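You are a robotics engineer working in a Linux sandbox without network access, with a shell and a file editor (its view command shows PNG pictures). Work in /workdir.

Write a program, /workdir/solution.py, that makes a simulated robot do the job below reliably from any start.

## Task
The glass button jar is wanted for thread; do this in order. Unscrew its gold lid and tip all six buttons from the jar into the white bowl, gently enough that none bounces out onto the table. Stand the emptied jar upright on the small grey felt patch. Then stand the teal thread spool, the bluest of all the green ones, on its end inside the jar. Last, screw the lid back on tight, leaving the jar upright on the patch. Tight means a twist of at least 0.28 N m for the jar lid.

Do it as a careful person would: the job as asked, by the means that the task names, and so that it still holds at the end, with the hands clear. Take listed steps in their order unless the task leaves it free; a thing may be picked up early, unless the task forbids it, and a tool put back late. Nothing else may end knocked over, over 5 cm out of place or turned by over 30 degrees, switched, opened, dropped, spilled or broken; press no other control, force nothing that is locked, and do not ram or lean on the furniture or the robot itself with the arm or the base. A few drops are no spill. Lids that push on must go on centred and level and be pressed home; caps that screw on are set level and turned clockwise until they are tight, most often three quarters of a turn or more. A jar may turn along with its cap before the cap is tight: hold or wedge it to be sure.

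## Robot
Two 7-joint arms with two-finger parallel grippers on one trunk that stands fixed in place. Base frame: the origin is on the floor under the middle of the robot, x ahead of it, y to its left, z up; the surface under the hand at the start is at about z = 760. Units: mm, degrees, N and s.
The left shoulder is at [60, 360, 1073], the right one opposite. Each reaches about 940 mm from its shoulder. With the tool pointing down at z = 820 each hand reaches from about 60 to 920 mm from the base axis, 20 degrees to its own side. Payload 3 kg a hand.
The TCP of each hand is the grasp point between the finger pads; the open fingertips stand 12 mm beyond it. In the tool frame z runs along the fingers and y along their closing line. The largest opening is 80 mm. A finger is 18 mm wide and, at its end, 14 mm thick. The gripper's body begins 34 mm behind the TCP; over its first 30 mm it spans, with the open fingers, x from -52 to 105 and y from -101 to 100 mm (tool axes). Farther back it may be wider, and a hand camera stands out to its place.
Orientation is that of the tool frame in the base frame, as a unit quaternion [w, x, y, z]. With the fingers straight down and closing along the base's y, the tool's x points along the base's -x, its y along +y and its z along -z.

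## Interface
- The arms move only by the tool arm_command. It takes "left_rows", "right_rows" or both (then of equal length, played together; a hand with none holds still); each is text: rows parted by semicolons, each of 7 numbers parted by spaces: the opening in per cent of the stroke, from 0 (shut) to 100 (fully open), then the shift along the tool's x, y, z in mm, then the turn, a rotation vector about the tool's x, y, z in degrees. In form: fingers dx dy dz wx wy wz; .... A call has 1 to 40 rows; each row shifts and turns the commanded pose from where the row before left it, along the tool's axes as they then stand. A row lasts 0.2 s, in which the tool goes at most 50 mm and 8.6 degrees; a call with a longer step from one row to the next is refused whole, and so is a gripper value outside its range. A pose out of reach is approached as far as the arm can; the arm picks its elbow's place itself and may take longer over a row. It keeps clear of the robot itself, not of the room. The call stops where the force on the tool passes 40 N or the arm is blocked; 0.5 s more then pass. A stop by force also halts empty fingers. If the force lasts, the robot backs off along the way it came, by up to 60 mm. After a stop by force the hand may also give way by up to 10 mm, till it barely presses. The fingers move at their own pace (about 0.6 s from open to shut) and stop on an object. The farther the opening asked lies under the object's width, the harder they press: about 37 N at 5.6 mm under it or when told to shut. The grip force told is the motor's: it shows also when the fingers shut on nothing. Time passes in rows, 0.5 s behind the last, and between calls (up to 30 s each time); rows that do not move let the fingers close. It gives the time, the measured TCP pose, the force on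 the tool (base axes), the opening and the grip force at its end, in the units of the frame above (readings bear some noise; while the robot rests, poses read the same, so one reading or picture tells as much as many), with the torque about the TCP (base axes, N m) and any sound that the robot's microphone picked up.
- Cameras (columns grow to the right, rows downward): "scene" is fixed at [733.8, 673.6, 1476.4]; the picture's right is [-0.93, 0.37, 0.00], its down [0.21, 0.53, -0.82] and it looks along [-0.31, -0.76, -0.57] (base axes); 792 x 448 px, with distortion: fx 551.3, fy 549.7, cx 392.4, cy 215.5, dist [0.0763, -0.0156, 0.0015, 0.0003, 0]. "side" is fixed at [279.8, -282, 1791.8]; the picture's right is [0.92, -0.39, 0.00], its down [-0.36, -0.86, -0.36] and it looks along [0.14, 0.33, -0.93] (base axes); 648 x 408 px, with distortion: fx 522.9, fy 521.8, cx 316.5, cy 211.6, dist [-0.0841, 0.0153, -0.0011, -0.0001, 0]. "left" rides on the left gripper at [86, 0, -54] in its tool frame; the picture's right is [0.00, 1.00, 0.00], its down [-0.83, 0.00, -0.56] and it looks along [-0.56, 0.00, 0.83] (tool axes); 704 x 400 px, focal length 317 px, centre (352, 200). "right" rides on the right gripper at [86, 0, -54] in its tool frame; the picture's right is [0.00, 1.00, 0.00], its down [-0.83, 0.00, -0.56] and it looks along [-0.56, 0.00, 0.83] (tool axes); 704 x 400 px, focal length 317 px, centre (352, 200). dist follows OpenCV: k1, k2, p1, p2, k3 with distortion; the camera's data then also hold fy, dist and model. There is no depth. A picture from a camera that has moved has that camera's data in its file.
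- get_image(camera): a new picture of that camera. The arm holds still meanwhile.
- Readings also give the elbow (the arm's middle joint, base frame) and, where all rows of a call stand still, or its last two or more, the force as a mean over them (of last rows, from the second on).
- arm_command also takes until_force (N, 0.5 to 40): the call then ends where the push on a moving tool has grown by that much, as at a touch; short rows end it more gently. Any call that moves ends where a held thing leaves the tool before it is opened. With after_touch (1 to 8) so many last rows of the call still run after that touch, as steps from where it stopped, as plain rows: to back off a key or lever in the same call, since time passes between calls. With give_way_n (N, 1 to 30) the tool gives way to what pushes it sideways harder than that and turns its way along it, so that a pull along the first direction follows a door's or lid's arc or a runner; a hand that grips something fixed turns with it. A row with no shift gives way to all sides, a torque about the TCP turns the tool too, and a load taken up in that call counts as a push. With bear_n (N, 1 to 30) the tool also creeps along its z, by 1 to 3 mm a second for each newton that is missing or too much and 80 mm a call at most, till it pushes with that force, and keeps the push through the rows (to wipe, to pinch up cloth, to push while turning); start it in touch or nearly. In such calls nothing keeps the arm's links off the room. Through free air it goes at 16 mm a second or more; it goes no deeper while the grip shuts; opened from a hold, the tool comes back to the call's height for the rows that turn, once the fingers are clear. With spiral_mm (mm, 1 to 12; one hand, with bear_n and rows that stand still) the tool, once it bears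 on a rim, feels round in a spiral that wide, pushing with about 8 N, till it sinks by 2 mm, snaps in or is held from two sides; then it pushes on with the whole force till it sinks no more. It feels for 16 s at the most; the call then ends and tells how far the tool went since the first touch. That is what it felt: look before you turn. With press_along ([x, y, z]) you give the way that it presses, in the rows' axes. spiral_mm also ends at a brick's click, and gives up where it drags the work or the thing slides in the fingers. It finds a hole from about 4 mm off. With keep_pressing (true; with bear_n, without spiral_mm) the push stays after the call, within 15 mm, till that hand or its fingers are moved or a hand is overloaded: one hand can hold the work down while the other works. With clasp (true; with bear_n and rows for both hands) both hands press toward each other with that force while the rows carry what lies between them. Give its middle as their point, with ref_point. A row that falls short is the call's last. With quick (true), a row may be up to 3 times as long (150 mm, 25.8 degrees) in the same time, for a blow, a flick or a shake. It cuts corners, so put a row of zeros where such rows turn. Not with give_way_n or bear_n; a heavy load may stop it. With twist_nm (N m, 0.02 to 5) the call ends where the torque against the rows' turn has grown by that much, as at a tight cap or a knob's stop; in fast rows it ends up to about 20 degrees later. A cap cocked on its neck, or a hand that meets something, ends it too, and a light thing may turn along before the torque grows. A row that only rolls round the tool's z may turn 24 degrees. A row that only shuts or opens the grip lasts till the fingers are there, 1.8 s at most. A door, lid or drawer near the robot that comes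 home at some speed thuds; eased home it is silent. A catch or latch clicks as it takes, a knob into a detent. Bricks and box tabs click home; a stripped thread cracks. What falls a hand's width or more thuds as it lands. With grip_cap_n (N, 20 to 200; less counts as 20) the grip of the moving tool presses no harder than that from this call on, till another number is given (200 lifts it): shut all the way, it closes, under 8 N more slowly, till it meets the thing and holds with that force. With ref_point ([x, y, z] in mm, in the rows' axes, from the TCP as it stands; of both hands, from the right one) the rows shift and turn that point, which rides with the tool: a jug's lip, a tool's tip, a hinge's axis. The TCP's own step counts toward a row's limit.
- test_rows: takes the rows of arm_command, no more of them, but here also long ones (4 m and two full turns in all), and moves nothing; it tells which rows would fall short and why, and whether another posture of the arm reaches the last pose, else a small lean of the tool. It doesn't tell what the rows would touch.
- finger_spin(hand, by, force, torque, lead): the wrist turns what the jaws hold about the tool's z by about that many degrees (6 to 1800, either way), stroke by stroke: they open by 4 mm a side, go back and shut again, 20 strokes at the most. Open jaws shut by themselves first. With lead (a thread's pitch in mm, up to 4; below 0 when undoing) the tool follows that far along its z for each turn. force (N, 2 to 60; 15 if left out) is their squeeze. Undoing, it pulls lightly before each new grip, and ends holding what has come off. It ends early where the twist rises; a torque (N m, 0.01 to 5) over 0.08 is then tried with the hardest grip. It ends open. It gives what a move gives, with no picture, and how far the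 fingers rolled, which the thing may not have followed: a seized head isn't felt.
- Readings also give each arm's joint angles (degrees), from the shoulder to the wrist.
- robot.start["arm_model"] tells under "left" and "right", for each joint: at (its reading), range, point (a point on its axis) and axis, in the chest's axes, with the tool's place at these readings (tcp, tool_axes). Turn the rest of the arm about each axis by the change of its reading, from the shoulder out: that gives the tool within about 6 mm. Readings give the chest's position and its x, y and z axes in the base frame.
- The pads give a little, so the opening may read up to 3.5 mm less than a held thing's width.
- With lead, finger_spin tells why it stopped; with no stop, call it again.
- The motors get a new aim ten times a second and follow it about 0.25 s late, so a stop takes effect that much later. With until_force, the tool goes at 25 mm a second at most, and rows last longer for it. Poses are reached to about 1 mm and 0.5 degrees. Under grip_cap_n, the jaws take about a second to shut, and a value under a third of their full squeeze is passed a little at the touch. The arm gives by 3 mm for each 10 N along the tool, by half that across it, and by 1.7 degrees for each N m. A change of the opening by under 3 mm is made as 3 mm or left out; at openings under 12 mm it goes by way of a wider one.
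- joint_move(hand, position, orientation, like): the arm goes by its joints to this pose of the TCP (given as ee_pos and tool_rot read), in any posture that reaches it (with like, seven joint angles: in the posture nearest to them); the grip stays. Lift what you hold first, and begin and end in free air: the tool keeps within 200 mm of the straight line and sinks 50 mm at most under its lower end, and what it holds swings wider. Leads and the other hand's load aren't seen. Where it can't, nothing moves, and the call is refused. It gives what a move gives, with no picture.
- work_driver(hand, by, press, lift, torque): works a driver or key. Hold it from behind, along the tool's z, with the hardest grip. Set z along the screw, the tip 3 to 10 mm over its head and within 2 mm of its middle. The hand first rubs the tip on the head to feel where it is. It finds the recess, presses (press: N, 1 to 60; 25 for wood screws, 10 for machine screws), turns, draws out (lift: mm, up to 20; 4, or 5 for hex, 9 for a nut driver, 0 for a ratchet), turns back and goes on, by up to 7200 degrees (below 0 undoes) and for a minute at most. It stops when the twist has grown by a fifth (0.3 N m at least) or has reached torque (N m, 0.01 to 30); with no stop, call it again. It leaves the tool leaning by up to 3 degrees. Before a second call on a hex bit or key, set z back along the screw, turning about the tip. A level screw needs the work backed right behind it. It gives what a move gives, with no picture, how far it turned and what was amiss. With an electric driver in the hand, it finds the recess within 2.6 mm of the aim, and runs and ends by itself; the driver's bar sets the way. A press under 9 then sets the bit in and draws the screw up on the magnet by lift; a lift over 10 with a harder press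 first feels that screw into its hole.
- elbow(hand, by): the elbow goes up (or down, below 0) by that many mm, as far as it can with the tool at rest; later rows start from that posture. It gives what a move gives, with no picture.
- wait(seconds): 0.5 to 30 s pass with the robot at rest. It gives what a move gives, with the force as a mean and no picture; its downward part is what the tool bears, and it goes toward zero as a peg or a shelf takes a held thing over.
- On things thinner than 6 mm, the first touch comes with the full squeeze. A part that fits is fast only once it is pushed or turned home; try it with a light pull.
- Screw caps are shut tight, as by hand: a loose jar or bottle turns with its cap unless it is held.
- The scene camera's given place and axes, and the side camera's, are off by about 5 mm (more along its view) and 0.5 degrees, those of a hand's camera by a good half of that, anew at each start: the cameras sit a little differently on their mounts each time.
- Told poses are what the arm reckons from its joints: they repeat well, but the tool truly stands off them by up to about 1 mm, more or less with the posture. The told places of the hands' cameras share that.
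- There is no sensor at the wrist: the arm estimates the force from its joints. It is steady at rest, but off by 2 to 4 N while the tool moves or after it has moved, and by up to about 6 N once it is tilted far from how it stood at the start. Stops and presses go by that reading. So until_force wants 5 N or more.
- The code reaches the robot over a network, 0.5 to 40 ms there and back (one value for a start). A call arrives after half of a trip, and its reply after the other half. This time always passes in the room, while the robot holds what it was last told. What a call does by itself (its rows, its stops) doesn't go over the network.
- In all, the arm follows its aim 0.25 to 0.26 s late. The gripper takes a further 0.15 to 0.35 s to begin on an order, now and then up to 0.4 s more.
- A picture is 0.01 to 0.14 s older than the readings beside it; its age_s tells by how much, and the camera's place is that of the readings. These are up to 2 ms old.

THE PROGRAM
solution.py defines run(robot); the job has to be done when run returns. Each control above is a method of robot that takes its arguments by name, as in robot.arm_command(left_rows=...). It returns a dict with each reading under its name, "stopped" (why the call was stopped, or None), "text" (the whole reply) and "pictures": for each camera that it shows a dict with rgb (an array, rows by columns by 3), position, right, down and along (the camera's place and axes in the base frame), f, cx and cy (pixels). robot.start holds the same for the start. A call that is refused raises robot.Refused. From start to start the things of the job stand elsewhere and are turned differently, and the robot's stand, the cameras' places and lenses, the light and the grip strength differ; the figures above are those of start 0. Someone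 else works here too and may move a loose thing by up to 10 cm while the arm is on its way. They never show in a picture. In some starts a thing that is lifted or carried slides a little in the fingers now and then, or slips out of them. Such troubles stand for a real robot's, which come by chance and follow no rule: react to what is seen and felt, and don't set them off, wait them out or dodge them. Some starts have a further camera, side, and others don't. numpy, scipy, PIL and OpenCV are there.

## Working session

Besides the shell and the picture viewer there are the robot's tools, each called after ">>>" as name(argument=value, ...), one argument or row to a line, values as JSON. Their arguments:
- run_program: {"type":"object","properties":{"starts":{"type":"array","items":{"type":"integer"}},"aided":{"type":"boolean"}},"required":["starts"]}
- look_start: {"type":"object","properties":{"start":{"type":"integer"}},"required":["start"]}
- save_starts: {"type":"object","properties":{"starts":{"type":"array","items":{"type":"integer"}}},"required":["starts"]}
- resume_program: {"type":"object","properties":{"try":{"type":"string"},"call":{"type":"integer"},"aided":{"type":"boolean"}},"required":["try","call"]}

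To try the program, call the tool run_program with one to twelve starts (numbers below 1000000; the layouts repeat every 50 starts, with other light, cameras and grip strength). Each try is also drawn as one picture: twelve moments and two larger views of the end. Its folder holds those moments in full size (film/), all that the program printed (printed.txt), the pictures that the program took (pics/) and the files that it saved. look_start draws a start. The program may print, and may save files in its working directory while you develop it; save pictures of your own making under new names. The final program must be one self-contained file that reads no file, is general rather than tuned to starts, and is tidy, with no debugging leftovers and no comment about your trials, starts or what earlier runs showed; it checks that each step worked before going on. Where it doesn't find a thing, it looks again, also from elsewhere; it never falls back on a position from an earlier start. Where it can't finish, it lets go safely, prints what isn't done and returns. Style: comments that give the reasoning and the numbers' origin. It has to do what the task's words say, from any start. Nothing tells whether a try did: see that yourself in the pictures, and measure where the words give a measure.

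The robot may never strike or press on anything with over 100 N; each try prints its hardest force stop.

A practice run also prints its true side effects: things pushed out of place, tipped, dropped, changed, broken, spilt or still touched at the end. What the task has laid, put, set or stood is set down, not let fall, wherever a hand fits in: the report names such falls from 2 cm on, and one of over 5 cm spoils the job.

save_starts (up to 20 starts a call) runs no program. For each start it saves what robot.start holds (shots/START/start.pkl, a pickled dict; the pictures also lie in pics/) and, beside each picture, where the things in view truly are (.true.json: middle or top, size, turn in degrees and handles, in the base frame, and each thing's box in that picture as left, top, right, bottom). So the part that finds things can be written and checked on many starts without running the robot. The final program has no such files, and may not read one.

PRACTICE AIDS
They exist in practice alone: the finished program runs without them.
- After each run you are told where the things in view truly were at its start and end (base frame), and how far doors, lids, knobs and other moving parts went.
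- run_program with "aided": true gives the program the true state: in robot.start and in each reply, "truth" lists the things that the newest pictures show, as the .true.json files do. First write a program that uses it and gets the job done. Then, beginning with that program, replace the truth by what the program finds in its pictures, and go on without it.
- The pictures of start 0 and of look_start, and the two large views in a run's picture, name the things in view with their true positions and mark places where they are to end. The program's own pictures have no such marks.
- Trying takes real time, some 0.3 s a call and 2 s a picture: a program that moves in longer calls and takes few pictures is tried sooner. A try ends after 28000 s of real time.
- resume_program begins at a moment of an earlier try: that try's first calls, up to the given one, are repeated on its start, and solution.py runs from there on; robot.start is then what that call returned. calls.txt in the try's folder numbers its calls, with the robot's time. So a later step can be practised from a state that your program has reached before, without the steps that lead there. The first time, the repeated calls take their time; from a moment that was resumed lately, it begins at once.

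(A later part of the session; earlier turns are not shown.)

```bash
cd /workdir && sed -n 420,830p src/f_job.py
```

```text
            raise Trouble("the jar cannot be held")
        self.tried.append((self.jar, strokes))
        self.worker, self.holder = holds[0].holder.other, holds[0].holder
        return [hold for hold in holds if hold.holder is self.holder]

    def hold_jar(self, holds):
        """Take the standing jar from the side."""
        holder = self.holder
        holder.fingers(80)
        for hold in holds[:4]:
            path = side_approach(self.jar, hold.heading)
            if holder.try_travel(hold.postures[0], path[0]) and holder.can_follow(path[1:]):
                break
        else:
            raise Trouble("the jar cannot be held")
        # The open fingers have 8 mm to spare on each side, so look once more at each stage.
        for back in (75, 40, 0):
            T = self.jar_in(holder.shoot(), self.jar, 60)
            if T is None or apart(T[:3, 3], self.jar) > 30:
                raise Trouble("the jar is no longer where it was")
            self.set_jar(T[:3, 3])
            if back and holder.feel(side_hold(self.jar, hold.heading, back), step=5, force=10):
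                raise Trouble(f"the {holder.side} hand met something on the table")
        self.hold = hold
        self.descend(holder, side_hold(self.jar, hold.heading))
        self.take(holder, "jar", pose(self.jar), JAR_BALLS, 2 * JAR_R)
        self.jar = at_height((holder.pose @ holder.held)[:3, 3], self.jar[2])

    def release_jar(self):
        """Open the holder and draw it back the way it came, or upward if the arm has no room for that."""
        holder = self.holder
        if holder.cargo and self.hold:
            self.set_jar(self.jar)
        holder.fingers(80)
        self.hold = None
        back = unit(at_height(-holder.pose[:3, 2], 0))
        paths = [[moved(holder.pose, d * back + 3 * Z), moved(holder.pose, d * back + up * Z)]
                 for d, up in ((75, 60), (45, 80), (5, 90))]
        first, last = next(filter(holder.can_follow, paths), paths[-1])
        # A stretched arm swerves by 15 mm if it sets off briskly, and would brush the jar.
        shift = (first - holder.pose)[:3, 3]
        holder.go(*(moved(holder.pose, s * s * shift) for s in np.linspace(0, 1, 30)[1:]), last, step=15)

    def see_jar_in_hand(self):
        """A carried jar may have slid or swung in the fingers; the ring on its neck shows that."""
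        holder = self.holder
        shot = holder.shoot()
        T = find_held_ring(shot, holder.pose, holder.pose @ holder.held)
        if not holder.loaded:
            raise Trouble("the jar slipped out")
        if T is not None:
            holder.held = np.linalg.inv(holder.pose) @ T
            holder.load = carried(holder.held, JAR_BALLS)
        return shot

    def jar_is_firm(self):
        """Whether the pads are on the straight glass, which ends 66 mm up, and reach as far as its axis.

        Anywhere else their squeeze drives the jar further out of them.
        """
        tcp = np.linalg.inv(self.holder.held)[:3, 3]
        return tcp[2] < 64 and apart(tcp, (0, 0)) < 12.5

    def lift_jar(self):
        """Lift the held jar clear of the table, and make sure that it has come along."""
        holder = self.holder
        self.hold = None
        holder.shift(22 * Z, step=8)
        self.see_jar_in_hand()
        if not self.jar_is_firm():
            self.stand_here(holder)
            raise Trouble("the jar slid in the fingers")

    def workplaces(self, near, strokes=()):
        """Free places where both hands can work on the jar, the easy ones near the given one first."""
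        jar = self.world.things.pop("jar", None)
        between = at_height(self.left.arm.shoulder + self.right.arm.shoulder, TABLE) / 2 + 330 * X
        spots = self.free_spots((at_height(near, TABLE) + between) / 2, JAR_R + 40, 10)
        spots = [p for p in spots if apart(p, near) > 50]
        costs = [(hold.cost + apart(p, near) / 100, p) for p in spots for hold in self.holds(p, strokes)[:1]]
        if jar:
            self.world.things["jar"] = jar
        return [p for _, p in sorted(costs, key=lambda c: c[0])[:3]]

    def shift_jar(self, places):
        """Move the jar with the worker, by its lid or neck, where the holder cannot do it."""
        worker = self.worker
        top = self.jar + (LID_TOP if self.capped else JAR_H + 0.5) * Z
        holds = [top_hold(top, h, lean) for h in range(-180, 180, 30) for lean in (25, 10)]
        paths = [[moved(T, 80 * Z), T] for T in holds]
        # Best is a hold from which the arm gets on to the first of the places as it is.
        paths += [[above, T, spun(moved(T, p - self.jar), p, a)]
                  for p in places[:1] for a in (-60, 0, 60) for above, T in paths]
        worker.fingers(80)
        T = paths[worker.reach(paths, skip=("jar",), bias=[20 * (len(path) < 3) for path in paths])][1]
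        was, seen = self.jar, self.jar_in(worker.shoot(), self.jar, 60)
        if seen is None or apart(seen[:3, 3], was) > 15:
            raise Trouble("the jar is no longer where it was")
        self.set_jar(seen[:3, 3])
        T = moved(T, self.jar - was)
        worker.go(moved(T, 30 * Z))
        self.descend(worker, T)
        self.take(worker, "jar", pose(self.jar), JAR_BALLS, 2 * LID_R if self.capped else 48)
        if places and apart(places[0], self.jar) < 45:   # so short a way needs only to clear the felt's edge
            worker.shift(7 * Z, step=3)
            self.set_down(worker, upright(worker.held, worker.pose[:3, :3], places[0]))
        else:
            worker.shift(22 * Z, step=8)
            if not self.carry_jar(worker, places):
                raise Trouble("the jar cannot be carried there")
        worker.shift(70 * Z)

    # ---- step 1: the lid comes off

    def lid_hand_over(self, hold):
        """Bring the worker over the jar, at the angle where its strokes begin.

        Gives the hold, with its strokes cut short if the robot finds no room for their last part.
        """
        work, (start, end) = partial(lid_work, self.jar + LID_TOP * Z, hold.heading), hold.ends
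        self.worker.reach([work(start, end)], skip=("jar",), other_q=hold.postures[-1], paired=True)
        for length in range(abs(end - start), 30, -15):
            ends = start, start + length * (1 if end > start else -1)
            if self.worker.can_follow(work(*ends)[1:]):
                return hold._replace(ends=ends)
        raise Trouble("the arm has no room to turn the lid here")

    def grip_lid(self, top):
        """Shut the worker's fingers on the lid of the held jar, and give its top's place as they feel it.

        Off centre, the two arms bend toward each other by just as much as they miss.
        """
        hands = (self.worker, self.holder)
        before = [hand.read("ee_pos") for hand in hands]
        self.take(self.worker, "lid", pose(top), LID_BALLS, 2 * LID_R)
        own, other = (hand.read("ee_pos") - p for hand, p in zip(hands, before))
        closing = unit(at_height(self.worker.pose[:3, 1], 0))
        return top + closing * np.clip((own - other) @ closing, -4, 4)

    def open_jar(self):
        worker, holder = self.worker, self.holder
        holds = self.plan_hold(OPENING)
        self.tight = False
        if not self.capped:   # the lid came off in an earlier attempt
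            return self.see_lid()
        self.rest(worker)
        self.hold_jar(holds)
        holding = holder.aim
        worker.fingers(80)
        self.hold = self.lid_hand_over(self.hold)
        heading, (start, end) = self.hold.heading, self.hold.ends
        seen = self.jar_in(worker.shoot(), self.jar, 20)
        if seen is None or not self.capped:
            raise Trouble("the lid was lost from sight")
        top = (at_height(seen[:3, 3], self.jar[2]) + self.jar) / 2 + LID_TOP * Z   # both cameras count alike
        first = stroke(top, heading, start, end)[0]
        worker.go(moved(first, 30 * Z))
        self.descend(worker, first, 3)
        rise = PITCH * (end - start) / 360
        for turned in range(end - start, 900, end - start):
            top = self.grip_lid(top)
            poses = stroke(top, heading, start, end, rise)
            if worker.follow(poses[1:], twist=5):
                raise Trouble("the lid would not turn")
            # The thread is a little over three quarters of a turn long: from there on, try a light pull.
            top = top + rise * (turned < 360) * Z
            if turned > 340:
                if not worker.feel(moved(poses[-1], 14 * Z), step=1.5, force=7):
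                    break
                worker.follow(poses[-1:], step=2)
                holder.follow([holding])   # the stop has left it where the pull took it
            worker.fingers(70)
            worker.go(*stroke(top, heading, end, start), twist=8)
        else:
            raise Trouble("the lid does not come off")
        self.capped, self.lid = False, top
        worker.go(moved(worker.pose, 20 * Z), moved(worker.pose, 30 * Z + 45 * toward(heading)), step=15)
        self.put_aside(worker, self.lid_spots())

    def lid_spots(self):
        """Free places for the lid, the handy ones first.

        It should not lie in the way of the hand that will hold the jar on the felt, and the other
        hand should reach it with ease.
        """
        felt = self.felt[:3, 3]
        spots = self.free_spots((felt + self.worker.pose[:3, 3]) / 2, 72, 20)
        for hold in self.holds(felt, CLOSING)[:1]:
            corridor = np.linspace(felt, felt - 260 * toward(hold.heading), 10)
            picks = [[top_hold(p + LID_H * Z, h)] for p in spots for h in range(0, 360, 60)]
            parked = hold.holder.arm.postures(hold.holder.rest_pose)[0]
            easy = {i // 6 for cost, i, _ in hold.holder.other.rank(picks, other_q=parked) if cost < 6}
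            order = sorted(range(len(spots)), key=lambda i: (i not in easy, apart(corridor, spots[i]).min() < 150))
            spots = [spots[i] for i in order]
        return spots

    def put_aside(self, hand, spots):
        """Lay the lid or the spool on one of these spots, the first ones by preference."""
        R, held = hand.pose[:3, :3], hand.held
        if hand.cargo == "lid":
            level, height = swing(R @ held[:3, 2], Z) @ R, LID_H
        else:   # the spool lies stable on its side, so it is put down that way
            R = min((tool(0, lean) for lean in range(-60, 61, 5)), key=lambda R: abs(R[2] @ held[:3, 2]))
            level, height = swing(R @ held[:3, 2], unit(at_height(R @ held[:3, 2], 0))) @ R, SPOOL_R + 0.5
        goals = [spun(pose(p + height * Z - level @ held[:3, 3], level), p, a)
                 for p in spots for a in range(0, 360, 30)]
        paths = [[moved(T, 45 * Z), moved(T, 6 * Z)] for T in goals]
        bias = np.arange(len(paths)) // 12 * 0.3
        if hand.cargo == "spool":   # it is to lie so that its end is easy to take next
            ends = [spool_hold(*(T @ held)[:3, [3, 2]].T) for T in goals]
            costs = {i: cost for cost, i, _ in hand.rank([[backed(T, 75), T] for T in ends], load=NO_LOAD)}
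            bias += [costs.get(i, 30) for i in range(len(goals))]
        self.set_down(hand, goals[hand.reach(paths, bias=bias)])
        hand.shift(80 * Z)

    # ---- step 2: the buttons go into the bowl

    def pour(self):
        holder = self.holder
        if holder.cargo != "jar":
            self.see_bowl()
            holds = self.plan_hold(())
            self.rest(self.worker)
            self.hold_jar(holds)
        self.rest(self.worker)
        self.lift_jar()
        doubt = True
        for _ in range(4):
            way, carry = self.plan_pour()
            holder.go(*carry, step=18, twist=5)
            if self.tip(way, doubt):
                return
            was = self.bowl
            self.see_bowl()
            self.rest(self.worker)
            doubt = apart(self.bowl, was) > 10   # if it is where it was, the holder just can't see it
        raise Trouble("the bowl does not stay in its place")

    def tip(self, way, doubt):
        """Tip the jar out and right it again. Tells whether that was done.

        Up to 90 degrees the buttons stay in, and the holder's camera checks the bowl past the jar.
        From there it goes at 7 degrees a second, so that they start to slide on a slight slope.
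        """
        holder = self.holder
        for stage, end, twist in ((0, 6, 5), (6, 9, 5), (9, 17, 1.5)):
            shot = self.see_jar_in_hand()
            holder.hide_load(shot)
            bowl, _ = find_bowl(shot, self.bowl, 15, least=0.3)
            if bowl is not None:
                self.set_bowl(bowl[:3, 3])
            poses = pouring(self.bowl, *way, holder.held)
            if not self.jar_is_firm() or (bowl is None and doubt):
                if stage:
                    holder.go(*poses[stage::-1], step=20, twist=7)
                if not self.jar_is_firm():
                    raise Trouble("the jar slid in the fingers")
                return False
            holder.go(*poses[stage + 1:end + 1], step=3 * twist, twist=twist)
        holder.go(*poses[:-5:-1], *poses[-3:], twist=5)   # rocking back and forth frees a jam in the neck
        holder.go(*poses[::-1], step=20, twist=7)
        self.see_jar_in_hand()
        return True

    def plan_pour(self):
        """The handiest direction and roll for tipping, and the way to where the tipping begins."""
        holder = self.holder
        ways = [(h, roll) for h in range(-180, 180, 20) for roll in (-75, -50, -25, 0, 25, 50, 75)]
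        tips = [pouring(self.bowl, *way, holder.held) for way in ways]
        # The gripper keeps the mouth 3 cm higher in some rolls than in others; a short fall is gentler.
        falls = [np.mean([(T @ holder.held @ (0, 0, JAR_H, 1))[2] for T in tip[10:15]]) - TABLE for tip in tips]
        ways, costs, paths = zip(*[(way, cost + fall / 10, path + tip[1:]) for way, tip, fall in zip(ways, tips, falls)
                                   for cost, path in self.level_paths(holder, tip[:1])])
        clear = []
        for cost, i, postures in holder.rank(paths, True, costs, skip=("bowl",)):
            # Jar and arm must keep off the bowl on their way there; only when tipped may the jar dip in.
            carry = len(densify([holder.pose, *paths[i][:4]], 45, 12))
            cost += holder.strain(postures[None, 1:carry])[0] / 2
            if np.isfinite(cost + holder.strain(postures[None, carry:], load=NO_LOAD)[0]):
                clear.append((cost, i))
        for _, i in sorted(clear):
            if holder.can_follow(paths[i]):
                return ways[i], paths[i][:4]
        raise Trouble("no way to pour from this hold")

    # ---- step 3: the jar stands on the felt

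    def felt_places(self):
        """The felt's middle, or a place along it if only that lets both hands work there later."""
        middle, along = self.felt[:3, 3], self.felt[:3, 0]
        places = (middle, middle + 14 * along, middle - 14 * along)   # the jar has 19 mm to spare that way
        return next(([p] for p in places if self.holds(p, CLOSING)), [middle])

    def check_empty(self):
        """Look straight down into the jar on the felt, and tip it again if a button stayed in."""
        for again in range(3):
            if again:
                self.pour()
            self.jar_to_felt()
            if not buttons_in(self.worker.look(self.jar + LID_TOP * Z, 150, (0,)), self.jar):
                break
        else:
            self.flaws.append("something still showed in the jar after it was tipped three times")
        self.check_bowl()

    def check_bowl(self):
        """Buttons should show in the bowl and none beside it. A spill can't be undone, only told."""
        for _ in range(2):
            self.see_bowl()
            self.shot.shown[self.shot.cover(JAR_SHAPE + self.jar)] = 0
            spots = dark_spots(self.shot, self.bowl, 160)
            outside = [p for p in spots if apart(p, self.bowl) > BOWL_R + 15 and apart(p, self.lid) > LID_R + 25
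                       and not self.on_felt(p, -15) and self.world.bare[cell_of(p)] > 30]
            if len(outside) > 40:   # one button covers about 70 points of the grid
                break
            if (apart(spots, self.bowl) < BOWL_R).sum() >= 40:
                return
            self.blind["bowl"].append(self.shot.place)   # a lamp's glare can pale them, so look from elsewhere
        self.flaws.append("not all buttons seem to lie in the bowl")

    def jar_to_felt(self):
        holder = self.holder
        for inset in (29, 29, 29, 26, 20):   # its foot has a radius of 29 mm; at last, most of it has to do
            self.see_felt()
            if holder.cargo != "jar":
                self.see_jar()
                if self.on_felt(self.jar, inset):
                    return
                self.shift_jar([self.felt[:3, 3]] if self.capped else self.felt_places())
                continue
            self.rest(self.worker)
            if not (self.carry_jar(holder, self.felt_places())
                    or self.carry_jar(holder, self.workplaces(self.felt[:3, 3]))
                    or self.carry_jar(holder, self.free_spots(holder.pose[:3, 3], JAR_R + 20))):
                raise Trouble("nowhere to stand the jar")
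            self.release_jar()
            self.rest(holder)
        raise Trouble("the jar is not on the felt")

    # ---- step 4: the spool stands in the jar

    def spool_grips(self):
        """Holds on the spool as it lies or stands: (tool pose, spool pose, fit for the jar).

        A hold fit for the jar is on the end that will be the top. The spool's z points to that end.
        """
        centre, axis = self.spool[:3, 3], self.spool[:3, 2]
        if abs(axis[2]) > 0.5:
            return [(pads_at(centre + (SPOOL_L / 2 - 3) * Z, tool(h, 30)), pose(centre), True)
                    for h in range(0, 360, 30)]
        taken, grips = obstacles_round(self.shot, self.spool) - centre, []
        end = SPOOL_L / 2 - 1
        for top in (axis, -axis):
            lengthwise, across = taken @ top, taken @ np.cross(Z, top)
            for at, lean in ((end, 30), (end, 36), (0, 0), (0, 15), (0, 30), (10, 33), (8, 38), (8, 42)):
                # A slanting finger covers this much; it is 14 mm thick and stands off by 3.5.
                if ((lengthwise > at - 15) & (lengthwise < at + 11 + lean / 3) & (abs(across) < 37.5)).sum() < 6:
                    grips.append((spool_hold(centre, top, at, lean), pose(centre, swing(Z, top)), at == end))
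        return grips

    def roll_spool(self):
        """Roll the spool away from its neighbours under the shut fingertips, to make room."""
        worker, centre, axis = self.worker, self.spool[:3, 3], self.spool[:3, 2]
        taken, across = obstacles_round(self.shot, self.spool) - centre, np.cross(Z, axis)
        beside = taken[abs(taken @ axis) < SPOOL_L / 2] @ across
        gaps = [np.sort(np.append(side * beside[side * beside > 0], [90] * 4))[3] for side in (1, -1)]
        out = across if gaps[0] > gaps[1] else -across
        # The spool goes half as far as the fingertips, and 24 mm is all that their width allows.
        distance = min(24, 42 - min(gaps), abs(gaps[0] - gaps[1]) / 2)
        if distance < 3:
            raise Trouble("there is no room round the spool")
        paths = []
        for R in [tool(heading_of(top), lean) for top in (axis, -axis) for lean in (10, -10, -20, -30, -36, -42)]:
            tip = min(PAD_CORNERS @ R.T, key=lambda corner: corner[2])
            T = pose(centre + SPOOL_R * Z - distance / 2 * out - tip, R)
            end = moved(T, 2 * distance * out)
            paths.append([backed(T, 60), moved(T, 5 * Z), T, end, moved(backed(end, 45), 20 * Z)])
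        worker.fingers(0)
        path = paths[worker.reach(paths, skip=("spool",))]
        shift = self.spool_shift()
        worker.go(moved(path[1], shift), step=15)
        if not worker.feel(moved(path[2], shift - 6 * Z), step=1, force=5):
            raise Trouble("the fingertips missed the spool")
        # 1.8 mm into the arm's give are about 6 N: enough for the pads to drive it.
        press = moved(worker.pose, -1.8 * Z)
        worker.follow([press, moved(press, 2 * distance * out), moved(press, 2 * distance * out + 5 * Z)], step=4)
        worker.go(moved(backed(worker.pose, 45), 20 * Z))
        self.set_spool(moved(self.spool, distance * out))

    def spool_shift(self):
        """A last look from the hand's present pose: how far the spool is from where it was taken to be."""
        shot = self.worker.shoot()
        teal = tealness(shot, self.divide - 0.1)   # the hand shades it
        T, share = fit_outline([(shot, teal)], SPOOL_SHAPE, self.spool, ON_TABLE, 8)
        if share < 0.4 or apart(T[:3, 3], self.spool[:3, 3]) > 8:
            raise Trouble("the spool is no longer where it was")
        shift = T[:3, 3] - self.spool[:3, 3]
        self.set_spool(T)
        return shift

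    def pick_spool(self):
        """Pick the spool up, and tell whether the hold is fit for the jar."""
        worker = self.worker
        for _ in range(4):
            self.see_spool()
            grips = self.spool_grips()
            paths = [[backed(T, 55), T] for T, _, _ in grips]
            if worker.rank(paths, skip=("spool",)):
                break
            self.roll_spool()
        worker.fingers(42)
```

```bash
cd /workdir && sed -n 830,1215p src/f_job.py
```

```text
        worker.fingers(42)
        # Leaning by over 33 degrees, the box on the hand may come to rest on other spools.
        bias = [10 * (not fit) + max(0, angle_between(T[:3, 2], -Z) - 33) / 2
                + sum(6 * closeness(angle_between(T[:3, 2], z), 40) for z in self.missed) for T, _, fit in grips]
        T, spool, fit = grips[worker.reach(paths, skip=("spool",), bias=bias)]
        self.missed.append(T[:3, 2])
        shift = self.spool_shift()
        worker.go(moved(backed(T, 35), shift))
        self.descend(worker, moved(T, shift), 6)
        self.take(worker, "spool", moved(spool, shift), SPOOL_BALLS, 2 * SPOOL_R)
        self.missed.clear()
        worker.go(moved(worker.pose, 12 * Z), moved(backed(worker.pose, 45), 25 * Z), step=12)
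        self.see_spool_in_hand(worker.shoot())
        return fit

    def see_spool_in_hand(self, *shots):
        worker = self.worker
        # In the hand's shadow it looks less blue by up to 0.15.
        T, share = fit_outline([(shot, tealness(shot, self.divide - 0.15)) for shot in shots], SPOOL_SHAPE,
                               worker.pose @ worker.held, (4, 4, 4, 6, 6, 6), 8)
        if share < 0.3 or not worker.holds(2 * SPOOL_R):
            raise Trouble("the spool slipped")
        worker.held = np.linalg.inv(worker.pose) @ T
        worker.load = carried(worker.held, SPOOL_BALLS)

    def over_mouth(self, R, clearance):
        """Tool pose with the held spool upright over the jar, its lower end so far above the rim."""
        return upright(self.worker.held, R, self.jar + (JAR_H + clearance + STUB + SPOOL_L / 2) * Z)

    def into_mouth(self, R):
        """The same, lowered until the pads are just above the rim: they don't fit through it."""
        T = self.over_mouth(R, 0)
        lowest = (PAD_CORNERS @ T[:3, :3].T + T[:3, 3])[:, 2].min()
        return moved(T, (self.jar[2] + JAR_H + 1.5 - lowest) * Z)

    def line_up(self, R):
        """Bring the held spool upright over the middle of the mouth, where it has 2.5 mm of play.

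        A camera judges well only across its view. So the holder looks on from the side, and
        the ring, which both see, ties the two pictures together.
        """
        worker, holder = self.worker, self.holder
        ahead = heading_of(R[:, 2])
        sides = [(ahead + side * angle, slant) for side in (1, -1) for angle in (90, 110, 130) for slant in (60, 70)]
        try:
            holder.reach([[holder.view(self.jar + (JAR_H + 10) * Z, 240, h + flip, -slant if flip else slant)]
                         for h, slant in sides for flip in (0, 180)])
        except Trouble:
            pass   # one view has to do; the way down is felt for in any case
        for _ in range(5):
            shots = [worker.shoot(), holder.shoot()]
            shots[1].hide_gripper(worker.pose, worker.read("opening"), 3)
            rings = [find_ring(shot, self.jar[2], self.jar, 30, (5, 5, 2, 0.01, 0.01, 0.01)) for shot in shots]
            if rings[0] is None:
                raise Trouble("the jar is no longer where it was")
            self.set_jar(rings[0][:3, 3])
            if rings[1] is None:
                shots.pop()
            else:
                shots[1].frame = moved(shots[1].frame, (rings[0] - rings[1])[:3, 3])
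            self.see_spool_in_hand(*shots)
            T = self.over_mouth(R, 8)
            if np.linalg.norm(T[:3, 3] - worker.pose[:3, 3]) < 0.8:
                break
            worker.go(T, step=8)

    def insert_spool(self):
        worker = self.worker
        for _ in range(4):
            if self.pick_spool():
                break
            self.put_aside(worker, self.free_spots((self.jar + self.spool[:3, 3]) / 2, 72))
        else:
            raise Trouble("no hold on the spool's end")
        turns = [tool(h, 60) for h in range(0, 360, 20)]
        R = turns[worker.reach([[self.over_mouth(R, 35), self.into_mouth(R)] for R in turns], skip=("jar",))]
        # The camera is under the hand now. 15 mm over the rim it still clears the jar, wherever
        # that may be, and sees the spool and the ring in one picture.
        for _ in range(3):
            worker.go(self.over_mouth(R, 15), step=10)
            self.line_up(R)
            if self.attempt("lowering the spool", lambda: self.descend(worker, self.into_mouth(R), 4)):
                break
        else:
            raise Trouble("the spool does not go through the mouth")
        worker.fingers(55)
        worker.go(moved(worker.pose, 25 * Z), moved(backed(worker.pose, 50), 60 * Z))
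        self.spool = pose(self.jar)
        self.rest(self.holder)

    def rock_jar(self):
        """Stand a leaning spool up. With the jar on its side the spool comes to lie along the glass,
        and it stays there while the jar is slowly stood up again."""
        holder = self.holder
        holds = self.plan_hold(())
        self.rest(self.worker)
        self.hold_jar(holds)
        self.lift_jar()
        inward = unit(at_height(holder.arm.shoulder - self.jar, 0))   # a stretched arm has to draw in first
        paths = [[holder.pose] + laying_over(moved(holder.pose @ holder.held, shift), h, holder.held)
                 for h in range(0, 360, 30) for shift in (0 * Z, 120 * inward + 50 * Z)]
        ranked = holder.rank(paths, from_here=True, bias=[(path[-1][2, 3] - TABLE) / 30 for path in paths])
        path = next((paths[i] for _, i, _ in ranked if holder.can_follow(paths[i])), None)
        if path is None:
            raise Trouble("no room to rock the jar")
        holder.go(*path, step=10, twist=4)
        holder.go(*path[::-1], step=6, twist=2.5)
        self.see_jar_in_hand()
        self.stand_here(holder)
        self.release_jar()
        self.rest(holder)

    def spool_to_jar(self):
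        self.rest(self.holder)
        self.jar_to_felt()
        if self.spool_in_jar() is None:
            self.insert_spool()
        self.keep_spool_upright()

    def keep_spool_upright(self):
        for _ in range(3):
            lean = self.spool_in_jar()
            if lean is None:
                raise Trouble("the spool is not in the jar")
            if lean < 2.5:
                self.jolted = False
                return
            self.rock_jar()
        raise Trouble("the spool leans in the jar")

    def spool_in_jar(self):
        self.see_jar()
        return spool_lean(self.worker.look(self.jar + JAR_H * Z, 200, (0,)), self.jar)

    # ---- step 5: the lid goes back on

    def pick_lid(self):
        worker = self.worker
        self.see_lid()
        worker.fingers(80)
        holds = [top_hold(self.lid, h) for h in range(0, 360, 30)]
        T = holds[worker.reach([[moved(T, 80 * Z), moved(T, 3 * Z)] for T in holds], skip=("lid",))]
        was, shot = self.lid, worker.shoot()
        seen = find_lid(shot, was[2], was, 40, slack=(5, 5, 1, 0.01, 0.01, 0.01))
        if seen is None or apart(seen[:3, 3], was) > 15:
            raise Trouble("the lid is no longer where it was")
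        self.set_lid(seen[:3, 3])
        worker.go(moved(T, self.lid - was + 25 * Z))
        self.descend(worker, moved(T, self.lid - was), 3)
        self.take(worker, "lid", pose(self.lid), LID_BALLS, 2 * LID_R)
        worker.shift(60 * Z, step=12)
        if open_side_up(shot, seen[:3, 3]):
            self.pass_lid()
            raise Trouble("the lid lay open side up and had to be turned over")

    def pass_lid(self):
        """Turn the held lid over: the other hand takes it from the far face and becomes the worker."""
        giver, taker = self.worker, self.holder
        middle = (giver.arm.shoulder + taker.arm.shoulder) / 2 + 400 * X
        across = swing(Z, unit(taker.arm.shoulder - giver.arm.shoulder))
        over = pose(-LID_H * Z, turn(X, 180))
        closing = heading_of((giver.held @ over)[1, :3])   # the two pairs of fingers are to cross
        holds = [top_hold(np.zeros(3), closing + flip, 0) for flip in (0, 180)]
        lids = [pose(middle, turn(Z, yaw) @ across @ turn(Z, roll))
                for yaw in (-25, 0, 25) for roll in range(0, 360, 30)]
        gives = [[lid @ np.linalg.inv(giver.held @ over)] for lid in lids]
        takes = [[[lid @ moved(T, 100 * Z), lid @ T] for T in holds] for lid in lids]
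        costs = {i: cost + more for cost, i, way in giver.rank(gives)
                 for more, _, _ in taker.rank(takes[i], other_q=way[-1], paired=True)[:1]}
        i = giver.reach(gives, bias=[costs.get(i, 100) for i in range(len(lids))])
        taker.fingers(80)
        T = takes[i][taker.reach(takes[i], paired=True)][-1]
        taker.go(backed(T, 25))
        self.descend(taker, T, 3)
        self.take(taker, "lid", lids[i], LID_BALLS, 2 * LID_R)
        giver.fingers(80)
        self.worker, self.holder = taker, giver
        giver.shift(90 * T[:3, 2], step=15)
        self.rest(giver)

    def seat_lid(self):
        """Set the held lid level on the neck, by the holder's camera, and give its top's place."""
        worker, holder = self.worker, self.holder
        self.see_jar_in_hand()
        neck = (holder.pose @ holder.held)[:3] @ (0, 0, RING_H, 1)
        top = at_height(neck, self.jar[2] + LID_TOP + 3)   # the lid rests 3 mm above where it is tight
        R = worker.pose[:3, :3]
        # 20 mm higher its skirt, 12 mm deep, clears the rim even if the lid has swung in the fingers.
        worker.go(upright(worker.held, R, top + 40 * Z))
        worker.go(upright(worker.held, R, top + 20 * Z), step=8)
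        for _ in range(4):
            shot = holder.shoot()
            shot.hide_gripper(worker.pose, worker.read("opening"), 2)
            T, share = fit_outline([(shot, goldness(shot))], LID_SHAPE, worker.pose @ worker.held,
                                   (3, 3, 3, 5, 5, 5), 6)
            if share < 0.4 or not worker.holds(2 * LID_R):
                raise Trouble("the lid slipped")
            worker.held = np.linalg.inv(worker.pose) @ T
            if apart(T[:3, 3], top) < 0.7 and angle_between(T[:3, 2], Z) < 1.5:
                break
            worker.go(upright(worker.held, R, top + 16 * Z), step=8)
        touched = worker.feel(upright(worker.held, R, top - 5 * Z), step=1, force=5)
        if touched and (worker.pose @ worker.held)[2, 3] > top[2] + 3:   # it has only 1.5 mm of play on the rim
            worker.follow([worker.pose], bear_n=6, spiral_mm=3, press_along=(-worker.pose[2, :3]).tolist())
            worker.aim = worker.pose
        rest = (worker.pose @ worker.held)[:3, 3]
        if not touched or rest[2] > top[2] + 3:
            worker.shift(25 * Z, step=5)
            raise Trouble("the lid does not sit on the neck")
        return rest

    def close_jar(self):
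        self.rest(self.holder)
        self.see_jar()
        if not self.capped:
            self.keep_spool_upright()
        holds = self.plan_hold(CLOSING)
        worker, holder = self.worker, self.holder
        self.rest(holder)
        if not self.capped:   # otherwise it is on from an earlier attempt
            self.pick_lid()
        self.lid_hand_over(holds[0])
        before = worker.shoot()
        self.hold_jar(holds)
        if not self.capped and spool_stirred(before, worker.shoot(), self.jar) > 30:
            raise Trouble("the spool moved as the jar was taken")
        self.hold = self.lid_hand_over(self.hold)
        if self.capped:
            top = self.jar + (LID_TOP + 1.5) * Z
            worker.fingers(80)
            worker.go(moved(stroke(top, self.hold.heading, *self.hold.ends)[0], 30 * Z))
        else:
            top = self.seat_lid()
            worker.fingers(70)
            self.capped = True
        twist = self.screw_down(top)
        worker.fingers(80)
        worker.go(moved(worker.pose, 35 * Z), moved(worker.pose, 80 * Z + 25 * toward(self.hold.heading)))
        shot = holder.shoot()
        T, share = fit_outline([(shot, goldness(shot))], CAPPED_SHAPE, pose(self.jar + LID_TOP * Z), ANY_WAY, 6)
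        self.release_jar()
        # A cocked lid feels tight too, but it slants and stands high.
        if share > 0.5 and (angle_between(T[:3, 2], Z) > 6 or T[2, 3] > self.jar[2] + LID_TOP + 2.5):
            self.open_jar()
            raise Trouble("the lid sat crooked")
        if twist < 1.5 * TIGHT:
            raise Trouble("the lid is not tight")
        print(f"The lid is tightened to about {twist:.2f} N m.")
        self.tight = True
        self.let_go()

    def screw_down(self, top):
        """Turn the lid clockwise until it is tight, and give the greatest twist that was felt.

        The hands feel the twist with opposite signs; their mean is good to about 0.1 N m. It grows
        by 0.02 N m a degree, and from 0.7 on the fingers slip, so the aim is 0.6.
        """
        worker, holder = self.worker, self.holder
        heading, (start, end) = self.hold.heading, self.hold.ends
        lowest, best, unloaded = self.jar[2] + LID_TOP, 0.0, []

        def reading():
            return (worker.read("moment")[2] - holder.read("moment")[2]) / 2

        for _ in range(720 // (start - end)):
            worker.go(top_hold(top, heading + 180 + start), twist=8, step=8)
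            top = self.grip_lid(top)
            unloaded.append(reading())
            sink = max(PITCH * (end - start) / 360, lowest - top[2])
            worker.follow(stroke(top, heading, start, end, sink)[1:], twist=5, twist_nm=0.3)
            angle, beyond = (heading_of(worker.aim[:3, 1]) - 90 - heading) % 360 - 180, 0
            # From the first resistance on, go by small steps and read the twist after each.
            while True:
                twist = reading() - np.median(unloaded)
                best = max(best, twist)
                tight = best > 0.6 or beyond > 14
                if tight or angle < end + 1:
                    break
                step = min(np.interp(twist, (0.1, 0.2, 0.5), (8, 4, 1.5)), angle - end)
                angle -= step
                beyond += step * (best > 1.5 * TIGHT)
                worker.follow([top_hold(top + sink * Z, heading + 180 + angle)])
            top = top + sink * Z
            worker.fingers(70)
            worker.go(*stroke(top, heading, angle, start), twist=8)   # from here it can also rise as it came
            if tight:
                break
        return best

    def leave_jar(self):
        """See that the closed jar stands on the felt. The lid hides the spool, so after a slip it comes off again."""
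        if self.jolted and self.capped:
            self.open_jar()
            self.let_go()
        if not self.tight:
            self.close_jar()
        self.jar_to_felt()

    # ---- when something goes wrong

    def free_worker(self):
        worker = self.worker
        if worker.loaded:
            if worker.cargo == "jar":
                self.stand_here(worker)
            elif worker.cargo == "spool" or not self.on_neck():
                worker.shift(40 * Z, step=10)
                self.put_aside(worker, self.free_spots(worker.pose[:3, 3], 72))
        if worker.cargo:
            worker.fingers(80)
        if worker.pose[2, 3] < TABLE + 170:
            worker.shift(70 * Z)

    def on_neck(self):
        """Whether the lid in the worker's fingers is down on the jar."""
        top = (self.worker.pose @ self.worker.held)[:3, 3]
        return apart(top, self.jar) < 10 and top[2] < self.jar[2] + LID_TOP + 8

    def free_holder(self):
        holder = self.holder
        lifted = holder.loaded and self.hold is None
        if lifted:
            if not holder.holds(2 * JAR_R):   # it has slid on to its shoulder, 66 to 82 mm up, or to its neck
                height = np.interp(holder.read("opening"), (47, 59), (90, 70))
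                holder.held = holder.held @ pose((np.linalg.inv(holder.held)[2, 3] - height) * Z)
            self.see_jar_in_hand()
            landed = (holder.pose @ holder.held)[2, 3] < TABLE + 5
            if landed or not self.carry_jar(holder, self.free_spots(holder.pose[:3, 3], JAR_R + 20)):
                self.stand_here(holder)
        if lifted or holder.pose[2, 3] < TABLE + 100:
            self.release_jar()
        elif holder.cargo:   # the lost jar may lie just under the fingers
            holder.cargo, holder.load = None, NO_LOAD
            holder.shift(60 * Z)
            holder.fingers(80)

    def stand_here(self, hand):
        below = at_height((hand.pose @ hand.held)[:3, 3], TABLE + FELT_H)
        self.set_down(hand, upright(hand.held, hand.pose[:3, :3], below))

    def let_go(self):
        """Put down whatever is still held and bring both hands clear."""
        lost = [hand for hand in (self.left, self.right) if hand.cargo == "jar" and not hand.loaded]
        for hand in lost:
            self.jolted = True
            self.set_jar((hand.pose @ hand.held)[:3] @ (0, 0, JAR_H / 2, 1))
        # A hand that could not put its load down stays where it is: at rest it would tip the jar.
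        acts = [self.free_worker, self.free_holder,
                *(lambda hand=hand: hand.loaded or self.rest(hand) for hand in (self.worker, self.holder))]
        for _ in range(4):   # one arm may have been in the other's way
            if all([self.attempt("letting go", act) for act in acts]):
                break
        self.worker, self.holder = self.left, self.right

    def attempt(self, name, step):
        try:
            step()
            return True
        # The last three are how a fit fails on a picture that shows nothing of use.
        except (Trouble, self.worker.robot.Refused, ValueError, IndexError, cv2.error) as trouble:
            print(f"While {name}: {trouble}")
            return False

    def persist(self, name, step):
        """Try a step until it works, each time anew with empty hands. Tells whether it did."""
        for _ in range(8):
            if self.attempt(name, step):
                return True
            self.let_go()
            if self.left.cargo or self.right.cargo:
                break
        return False


def run(robot):
    job = Job(robot)
    steps = [("finding the things", job.survey), ("unscrewing the lid", job.open_jar),
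             ("tipping the buttons into the bowl", job.pour), ("standing the emptied jar on the felt", job.check_empty),
             ("standing the spool in the jar", job.spool_to_jar), ("screwing the lid on", job.close_jar),
             ("leaving the jar on the felt", job.leave_jar)]
    for number, (name, step) in enumerate(steps):
        if not job.persist(name, step):
            print("Not done:", ", ".join(name for name, _ in steps[number:]))
            return
    job.let_go()
    print("Finished, but " + " and ".join(job.flaws) if job.flaws else "Done.")
```

```bash
cd /workdir && cat src/a_geom.py src/b_arm.py
```

```text
"""Empty the button jar into the bowl, stand it on the felt, put the teal spool in and close it.

The holder, as a rule the right hand, takes the jar from the side and pours. The worker, the other
hand, deals with the lid and the spool.
Things are found with the two hand cameras and looked at again just before they are touched.
Units are mm, degrees and N; a pose is a 4 x 4 matrix in the base frame.
"""
from collections import namedtuple
from functools import partial

import cv2
import numpy as np
from scipy import ndimage
from scipy.optimize import least_squares
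from scipy.spatial.distance import cdist
from scipy.spatial.transform import Rotation

# Sizes of the things, as measured on them. Heights on the jar count from its base.
TABLE = 760.0
JAR_R, JAR_H, JAR_FLOOR = 32.0, 98.0, 4.0
RING_R, RING_H = 25.4, 82.0          # centre line of the gold ring that stays on the neck
LID_R, LID_H, LID_TOP = 27.0, 15.0, 101.0
BOWL_R, BOWL_H = 60.0, 51.0
FELT_SIZE, FELT_H = (103.0, 73.0), 3.0
SPOOL_R, SPOOL_L, STUB = 17.5, 49.0, 3.5   # wound body, and the core that stands out at each end
X, Y, Z = np.eye(3)


class Trouble(Exception):
    """A step did not work out; the caller may look again and repeat it."""


# ---------------------------------------------------------------- geometry

def unit(v):
    return v / np.linalg.norm(v, axis=-1, keepdims=True)


def turn(axis, degrees):
    return Rotation.from_rotvec(np.radians(degrees) * np.asarray(axis, float)).as_matrix()


def toward(heading):
    return turn(Z, heading) @ X


def heading_of(v):
    return np.degrees(np.arctan2(v[1], v[0]))


def angle_between(a, b):
    return np.degrees(np.arctan2(np.linalg.norm(np.cross(a, b)), a @ b))


def swing(a, b):
    """The smallest rotation that takes direction a to direction b."""
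    return Rotation.align_vectors([b], [a])[0].as_matrix()


def at_height(p, z):
    return np.array([p[0], p[1], z], float)


def apart(a, b):
    """Distance as seen from above."""
    return np.linalg.norm(np.asarray(a)[..., :2] - np.asarray(b)[..., :2], axis=-1)


def pose(p, R=None):
    T = np.eye(4)
    T[:3, 3] = p
    if R is not None:
        T[:3, :3] = R
    return T


def moved(T, shift):
    return pose(T[:3, 3] + shift, T[:3, :3])


def backed(T, distance):
    """A tool pose drawn back along its fingers."""
    return moved(T, -distance * T[:3, 2])


def spun(T, centre, degrees):
    """T turned about the vertical through centre."""
    return pose(centre, turn(Z, degrees)) @ pose(-np.asarray(centre)) @ T


def tool(heading, lean=0.0):
    """Tool orientation: fingers swung from straight down toward heading by lean.

    With a positive lean the hand's camera is on the lower side, with a negative one on top.
    """
    return turn(Z, heading) @ turn(Y, -lean) @ np.diag([-1.0, 1.0, -1.0])


def densify(poses, step, twist):
    """The poses with enough others between them that no step is over step mm or twist degrees."""
    out = [poses[0]]
    for a, b in zip(poses, poses[1:]):
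        shift = b[:3, 3] - a[:3, 3]
        spin = Rotation.from_matrix(a[:3, :3].T @ b[:3, :3]).as_rotvec(degrees=True)
        n = max(1, int(np.ceil(max(np.linalg.norm(shift) / step, np.linalg.norm(spin) / twist) - 1e-6)))
        parts = np.arange(1, n + 1)[:, None] / n
        turns = Rotation.from_rotvec(parts * spin, degrees=True).as_matrix()
        out += [pose(a[:3, 3] + s * shift, a[:3, :3] @ R) for s, R in zip(parts, turns)]
    return out


# ---------------------------------------------------------------- arm model

# Link offsets, from the joint points of robot.start["arm_model"].
UPPER_ARM = np.array([82.5, 0.0, 316.0])
FOREARM = np.array([-82.5, 0.0, 384.0])
WRIST = np.array([-88.0, 0.0, 207.0])

# Balls that cover the arm: link, centre in that link's frame, radius. Link 7 is the tool frame,
# with the gripper's body, the box on its back, the camera with its stalk, and the fingers.
BALLS = np.array(
    [(0, 0, 0, -260, 100), (0, 0, 0, -150, 70), (1, 0, -65, 0, 65), (2, 0, 65, 0, 65),
     (2, 0, 30, 100, 62), (2, 0, 0, 190, 60), (3, 30, 20, 270, 60), (3, 82, 50, 316, 60),
     (4, 0, -50, 0, 60), (4, -52, -20, 64, 60), (5, 0, 0, -230, 58), (5, 0, 40, -160, 50),
     (5, 0, 75, -90, 42), (5, 0, 75, 0, 56), (6, 0, 0, 0, 52), (6, -88, 0, 0, 48),
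     (6, -88, 0, -40, 48), (7, 0, 0, -135, 47), (7, 0, -70, -135, 27), (7, 0, 75, -115, 22)]
    + [(7, 0, y, z, 24) for y in (-80, -40, 0, 40, 80) for z in (-54, -90)]
    + [(7, -34, 0, -60, 22), (7, 93, 0, -68, 22), (7, 55, 0, -85, 12)]
    + [(7, 0, y, -8, 22) for y in (-47, 0, 47)], float)
LINK = BALLS[:, 0].astype(int)
BULK = np.flatnonzero(LINK > 1)[:-3]   # all that moves, but for the fingers
NO_LOAD = np.zeros((0, 4))


def about(axis, angles):
    """Rotations about one coordinate axis, for an array of angles in radians."""
    angles = np.asarray(angles, float)
    i, j = (axis + 1) % 3, (axis + 2) % 3
    R = np.zeros(angles.shape + (3, 3))
    R[..., axis, axis] = 1
    R[..., i, i] = R[..., j, j] = np.cos(angles)
    R[..., j, i] = np.sin(angles)
    R[..., i, j] = -R[..., j, i]
    return R


def wrap(angle, middle=0.0):
    return (angle - middle + np.pi) % (2 * np.pi) - np.pi + middle


class Arm:
    """Kinematics of one arm. Joint angles are radians, and may come in arrays of any shape."""

    def __init__(self, start, side):
        model = start["arm_model"][side]
        self.shoulder = np.add(model["point"][0], start["chest position"])
        self.sense = np.sign(model["axis"][0][2])
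        self.low, self.high = np.radians(model["range"]).T
        # With these link offsets the arm is at full stretch at 27 degrees of the elbow.
        self.low[3] = np.radians(25)

    def frames(self, q):
        R = np.broadcast_to(np.eye(3), q.shape[:-1] + (3, 3))
        origin = np.broadcast_to(self.shoulder, q.shape[:-1] + (3,))
        turns, origins = [R], [origin]
        for i, offset in enumerate((None, None, None, UPPER_ARM, FOREARM, None, WRIST)):
            if offset is not None:
                origin = origin + R @ offset
            R = R @ (about(1, q[..., i]) if i % 2 else about(2, self.sense * q[..., i]))
            turns.append(R)
            origins.append(origin)
        return np.stack(turns, -3), np.stack(origins, -2)

    def tcp(self, q):
        R, origin = self.frames(q)
        return pose(origin[7], R[7])

    def balls(self, q, load=NO_LOAD):
        """Centres and radii of the arm's balls, followed by those of a load (tool frame)."""
        R, origin = self.frames(q)
        table = np.vstack([BALLS[:, 1:], load])
        link = np.append(LINK, np.full(len(load), 7))
        centres = origin[..., link, :] + np.einsum("...nij,nj->...ni", R[..., link, :, :], table[:, :3])
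        return centres, table[:, 3]

    def room(self, q):
        """Degrees left to the nearest joint limit."""
        return np.degrees(np.minimum(q - self.low, self.high - q).min(-1))

    def postures(self, T, most=24):
        """Postures that reach T, in closed form for a sweep of the last joint."""
        q7 = np.arange(self.low[6], self.high[6], np.radians(3))
        R6 = T[:3, :3] @ about(2, -self.sense * q7)
        reach = T[:3, 3] - R6 @ WRIST - self.shoulder
        a, b = np.linalg.norm(UPPER_ARM), np.linalg.norm(FOREARM)
        cosine = ((reach ** 2).sum(1) - a * a - b * b) / (2 * a * b)
        q4 = (np.arccos(cosine.clip(-1, 1)) + np.arctan2(UPPER_ARM[0], UPPER_ARM[2])
              - np.arctan2(FOREARM[0], FOREARM[2]))
        # The shoulder-to-wrist vector in frames 4 and 6 fixes the two joints between them.
        v4 = about(1, -q4) @ UPPER_ARM + FOREARM
        v6 = np.einsum("nji,nj->ni", R6, reach)
        sine = -v6[:, 1] / v4[:, 0]
        real = (abs(cosine) < 1) & (abs(sine) < 1)
        q4, q7, R6, v4, v6, sine = (x[real] for x in (q4, q7, R6, v4, v6, sine))
        found = []
        for q5 in (np.arcsin(sine), np.pi - np.arcsin(sine)):
            q6 = wrap(np.arctan2(v4[:, 0] * np.cos(q5), v4[:, 2]) - np.arctan2(v6[:, 0], v6[:, 2]),
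                      (self.low[5] + self.high[5]) / 2)
            R3 = R6 @ about(1, -q6) @ about(2, -q5) @ about(1, -q4)
            for k in (1, -1):
                q1 = self.sense * np.arctan2(k * R3[:, 1, 2], k * R3[:, 0, 2])
                q2 = k * np.arccos(R3[:, 2, 2].clip(-1, 1))
                q3 = self.sense * np.arctan2(k * R3[:, 2, 1], -k * R3[:, 2, 0])
                found.append(np.stack([q1, q2, q3, q4, self.sense * wrap(q5), q6, q7], 1))
        q = np.concatenate(found)
        q = q[(self.room(q) > 3) & (abs(q[:, 2]) < np.radians(100))]   # elbow not folded under
        return q[::int(np.ceil(len(q) / most)) or 1]

    def track(self, q, paths):
        """Follow n tool paths from n postures with least joint motion, much as rows do.

        Gives the postures on the way and the worst miss of each path in mm.
        """
        lever = 300.0   # mm that count as much as one radian
        way, miss = [], np.zeros(len(q))
        for T in paths.swapaxes(0, 1):
            for _ in range(3):
                R, origin = self.frames(q)
                spin = np.cross(R[:, 7], T[:, :3, :3], axis=1).sum(2) / 2
                error = np.hstack([(T[:, :3, 3] - origin[:, 7]) / lever, spin])
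                axes = np.stack([R[:, i + 1, :, 1] if i % 2 else self.sense * R[:, i + 1, :, 2]
                                 for i in range(7)], 1)
                J = np.concatenate([np.cross(axes, origin[:, 7:] - origin[:, 1:]) / lever, axes], 2)
                step = J @ np.linalg.solve(J.swapaxes(1, 2) @ J + 1e-3 * np.eye(6), error[..., None])
                q = (q + step[..., 0].clip(-0.3, 0.3)).clip(self.low, self.high)
            miss = np.maximum(miss, lever * np.linalg.norm(error, axis=1))
            way.append(q)
        return np.stack(way, 1), miss


# ---------------------------------------------------------------- the room

GRID_ORIGIN = np.array([100.0, -700.0])   # the map covers what the arms can reach of the table
GRID_SHAPE, CELL = (190, 290), 5.0


def grid_points():
    cells = np.stack(np.indices(GRID_SHAPE), -1)
    return np.dstack([GRID_ORIGIN + CELL * cells, np.full(GRID_SHAPE, TABLE)])


def cell_of(p):
    return tuple(np.rint((p[:2] - GRID_ORIGIN) / CELL).astype(int).clip(0, np.array(GRID_SHAPE) - 1))


class World:
    """What the arms have to keep off: the job's things as upright cylinders, and the clutter."""

    def __init__(self):
        self.things = {}                     # name: (foot, radius, height)
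        self.bare = np.zeros(GRID_SHAPE)     # mm from each cell to the end of the bare table
        self.heights = np.zeros(GRID_SHAPE)  # height of the clutter on each cell
        self.field = None                    # mm from each voxel to the clutter

    def set_clutter(self, heights):
        self.heights = heights
        coarse = ndimage.maximum_filter(heights, 2)[::2, ::2]
        solid = coarse[..., None] > np.maximum(2 * CELL * np.arange(50), 8)
        self.field = ndimage.distance_transform_edt(~solid, 2 * CELL).astype(np.float32)

    def add_clutter(self, points):
        near = np.any([apart(grid_points(), p) < 40 for p in points], 0)
        self.set_clutter(np.maximum(self.heights, near * (points[:, 2].mean() - TABLE)))

    def clutter_gap(self, points):
        if self.field is None:
            return np.full(points.shape[:-1], np.inf)
        index = np.rint((points - at_height(GRID_ORIGIN, TABLE)) / (2 * CELL)).astype(int)
        inside = index.clip(0, np.array(self.field.shape) - 1)
        return self.field[tuple(np.moveaxis(inside, -1, 0))] + 2 * CELL * abs(index - inside).max(-1)

    def things_gap(self, points, skip):
        gap = np.full(points.shape[:-1], np.inf)
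        for name, (foot, radius, height) in self.things.items():
            if name not in skip:
                beside, above = apart(points, foot) - radius, points[..., 2] - foot[2] - height
                gap = np.minimum(gap, np.hypot(beside.clip(0), above.clip(0)))
        return gap
```

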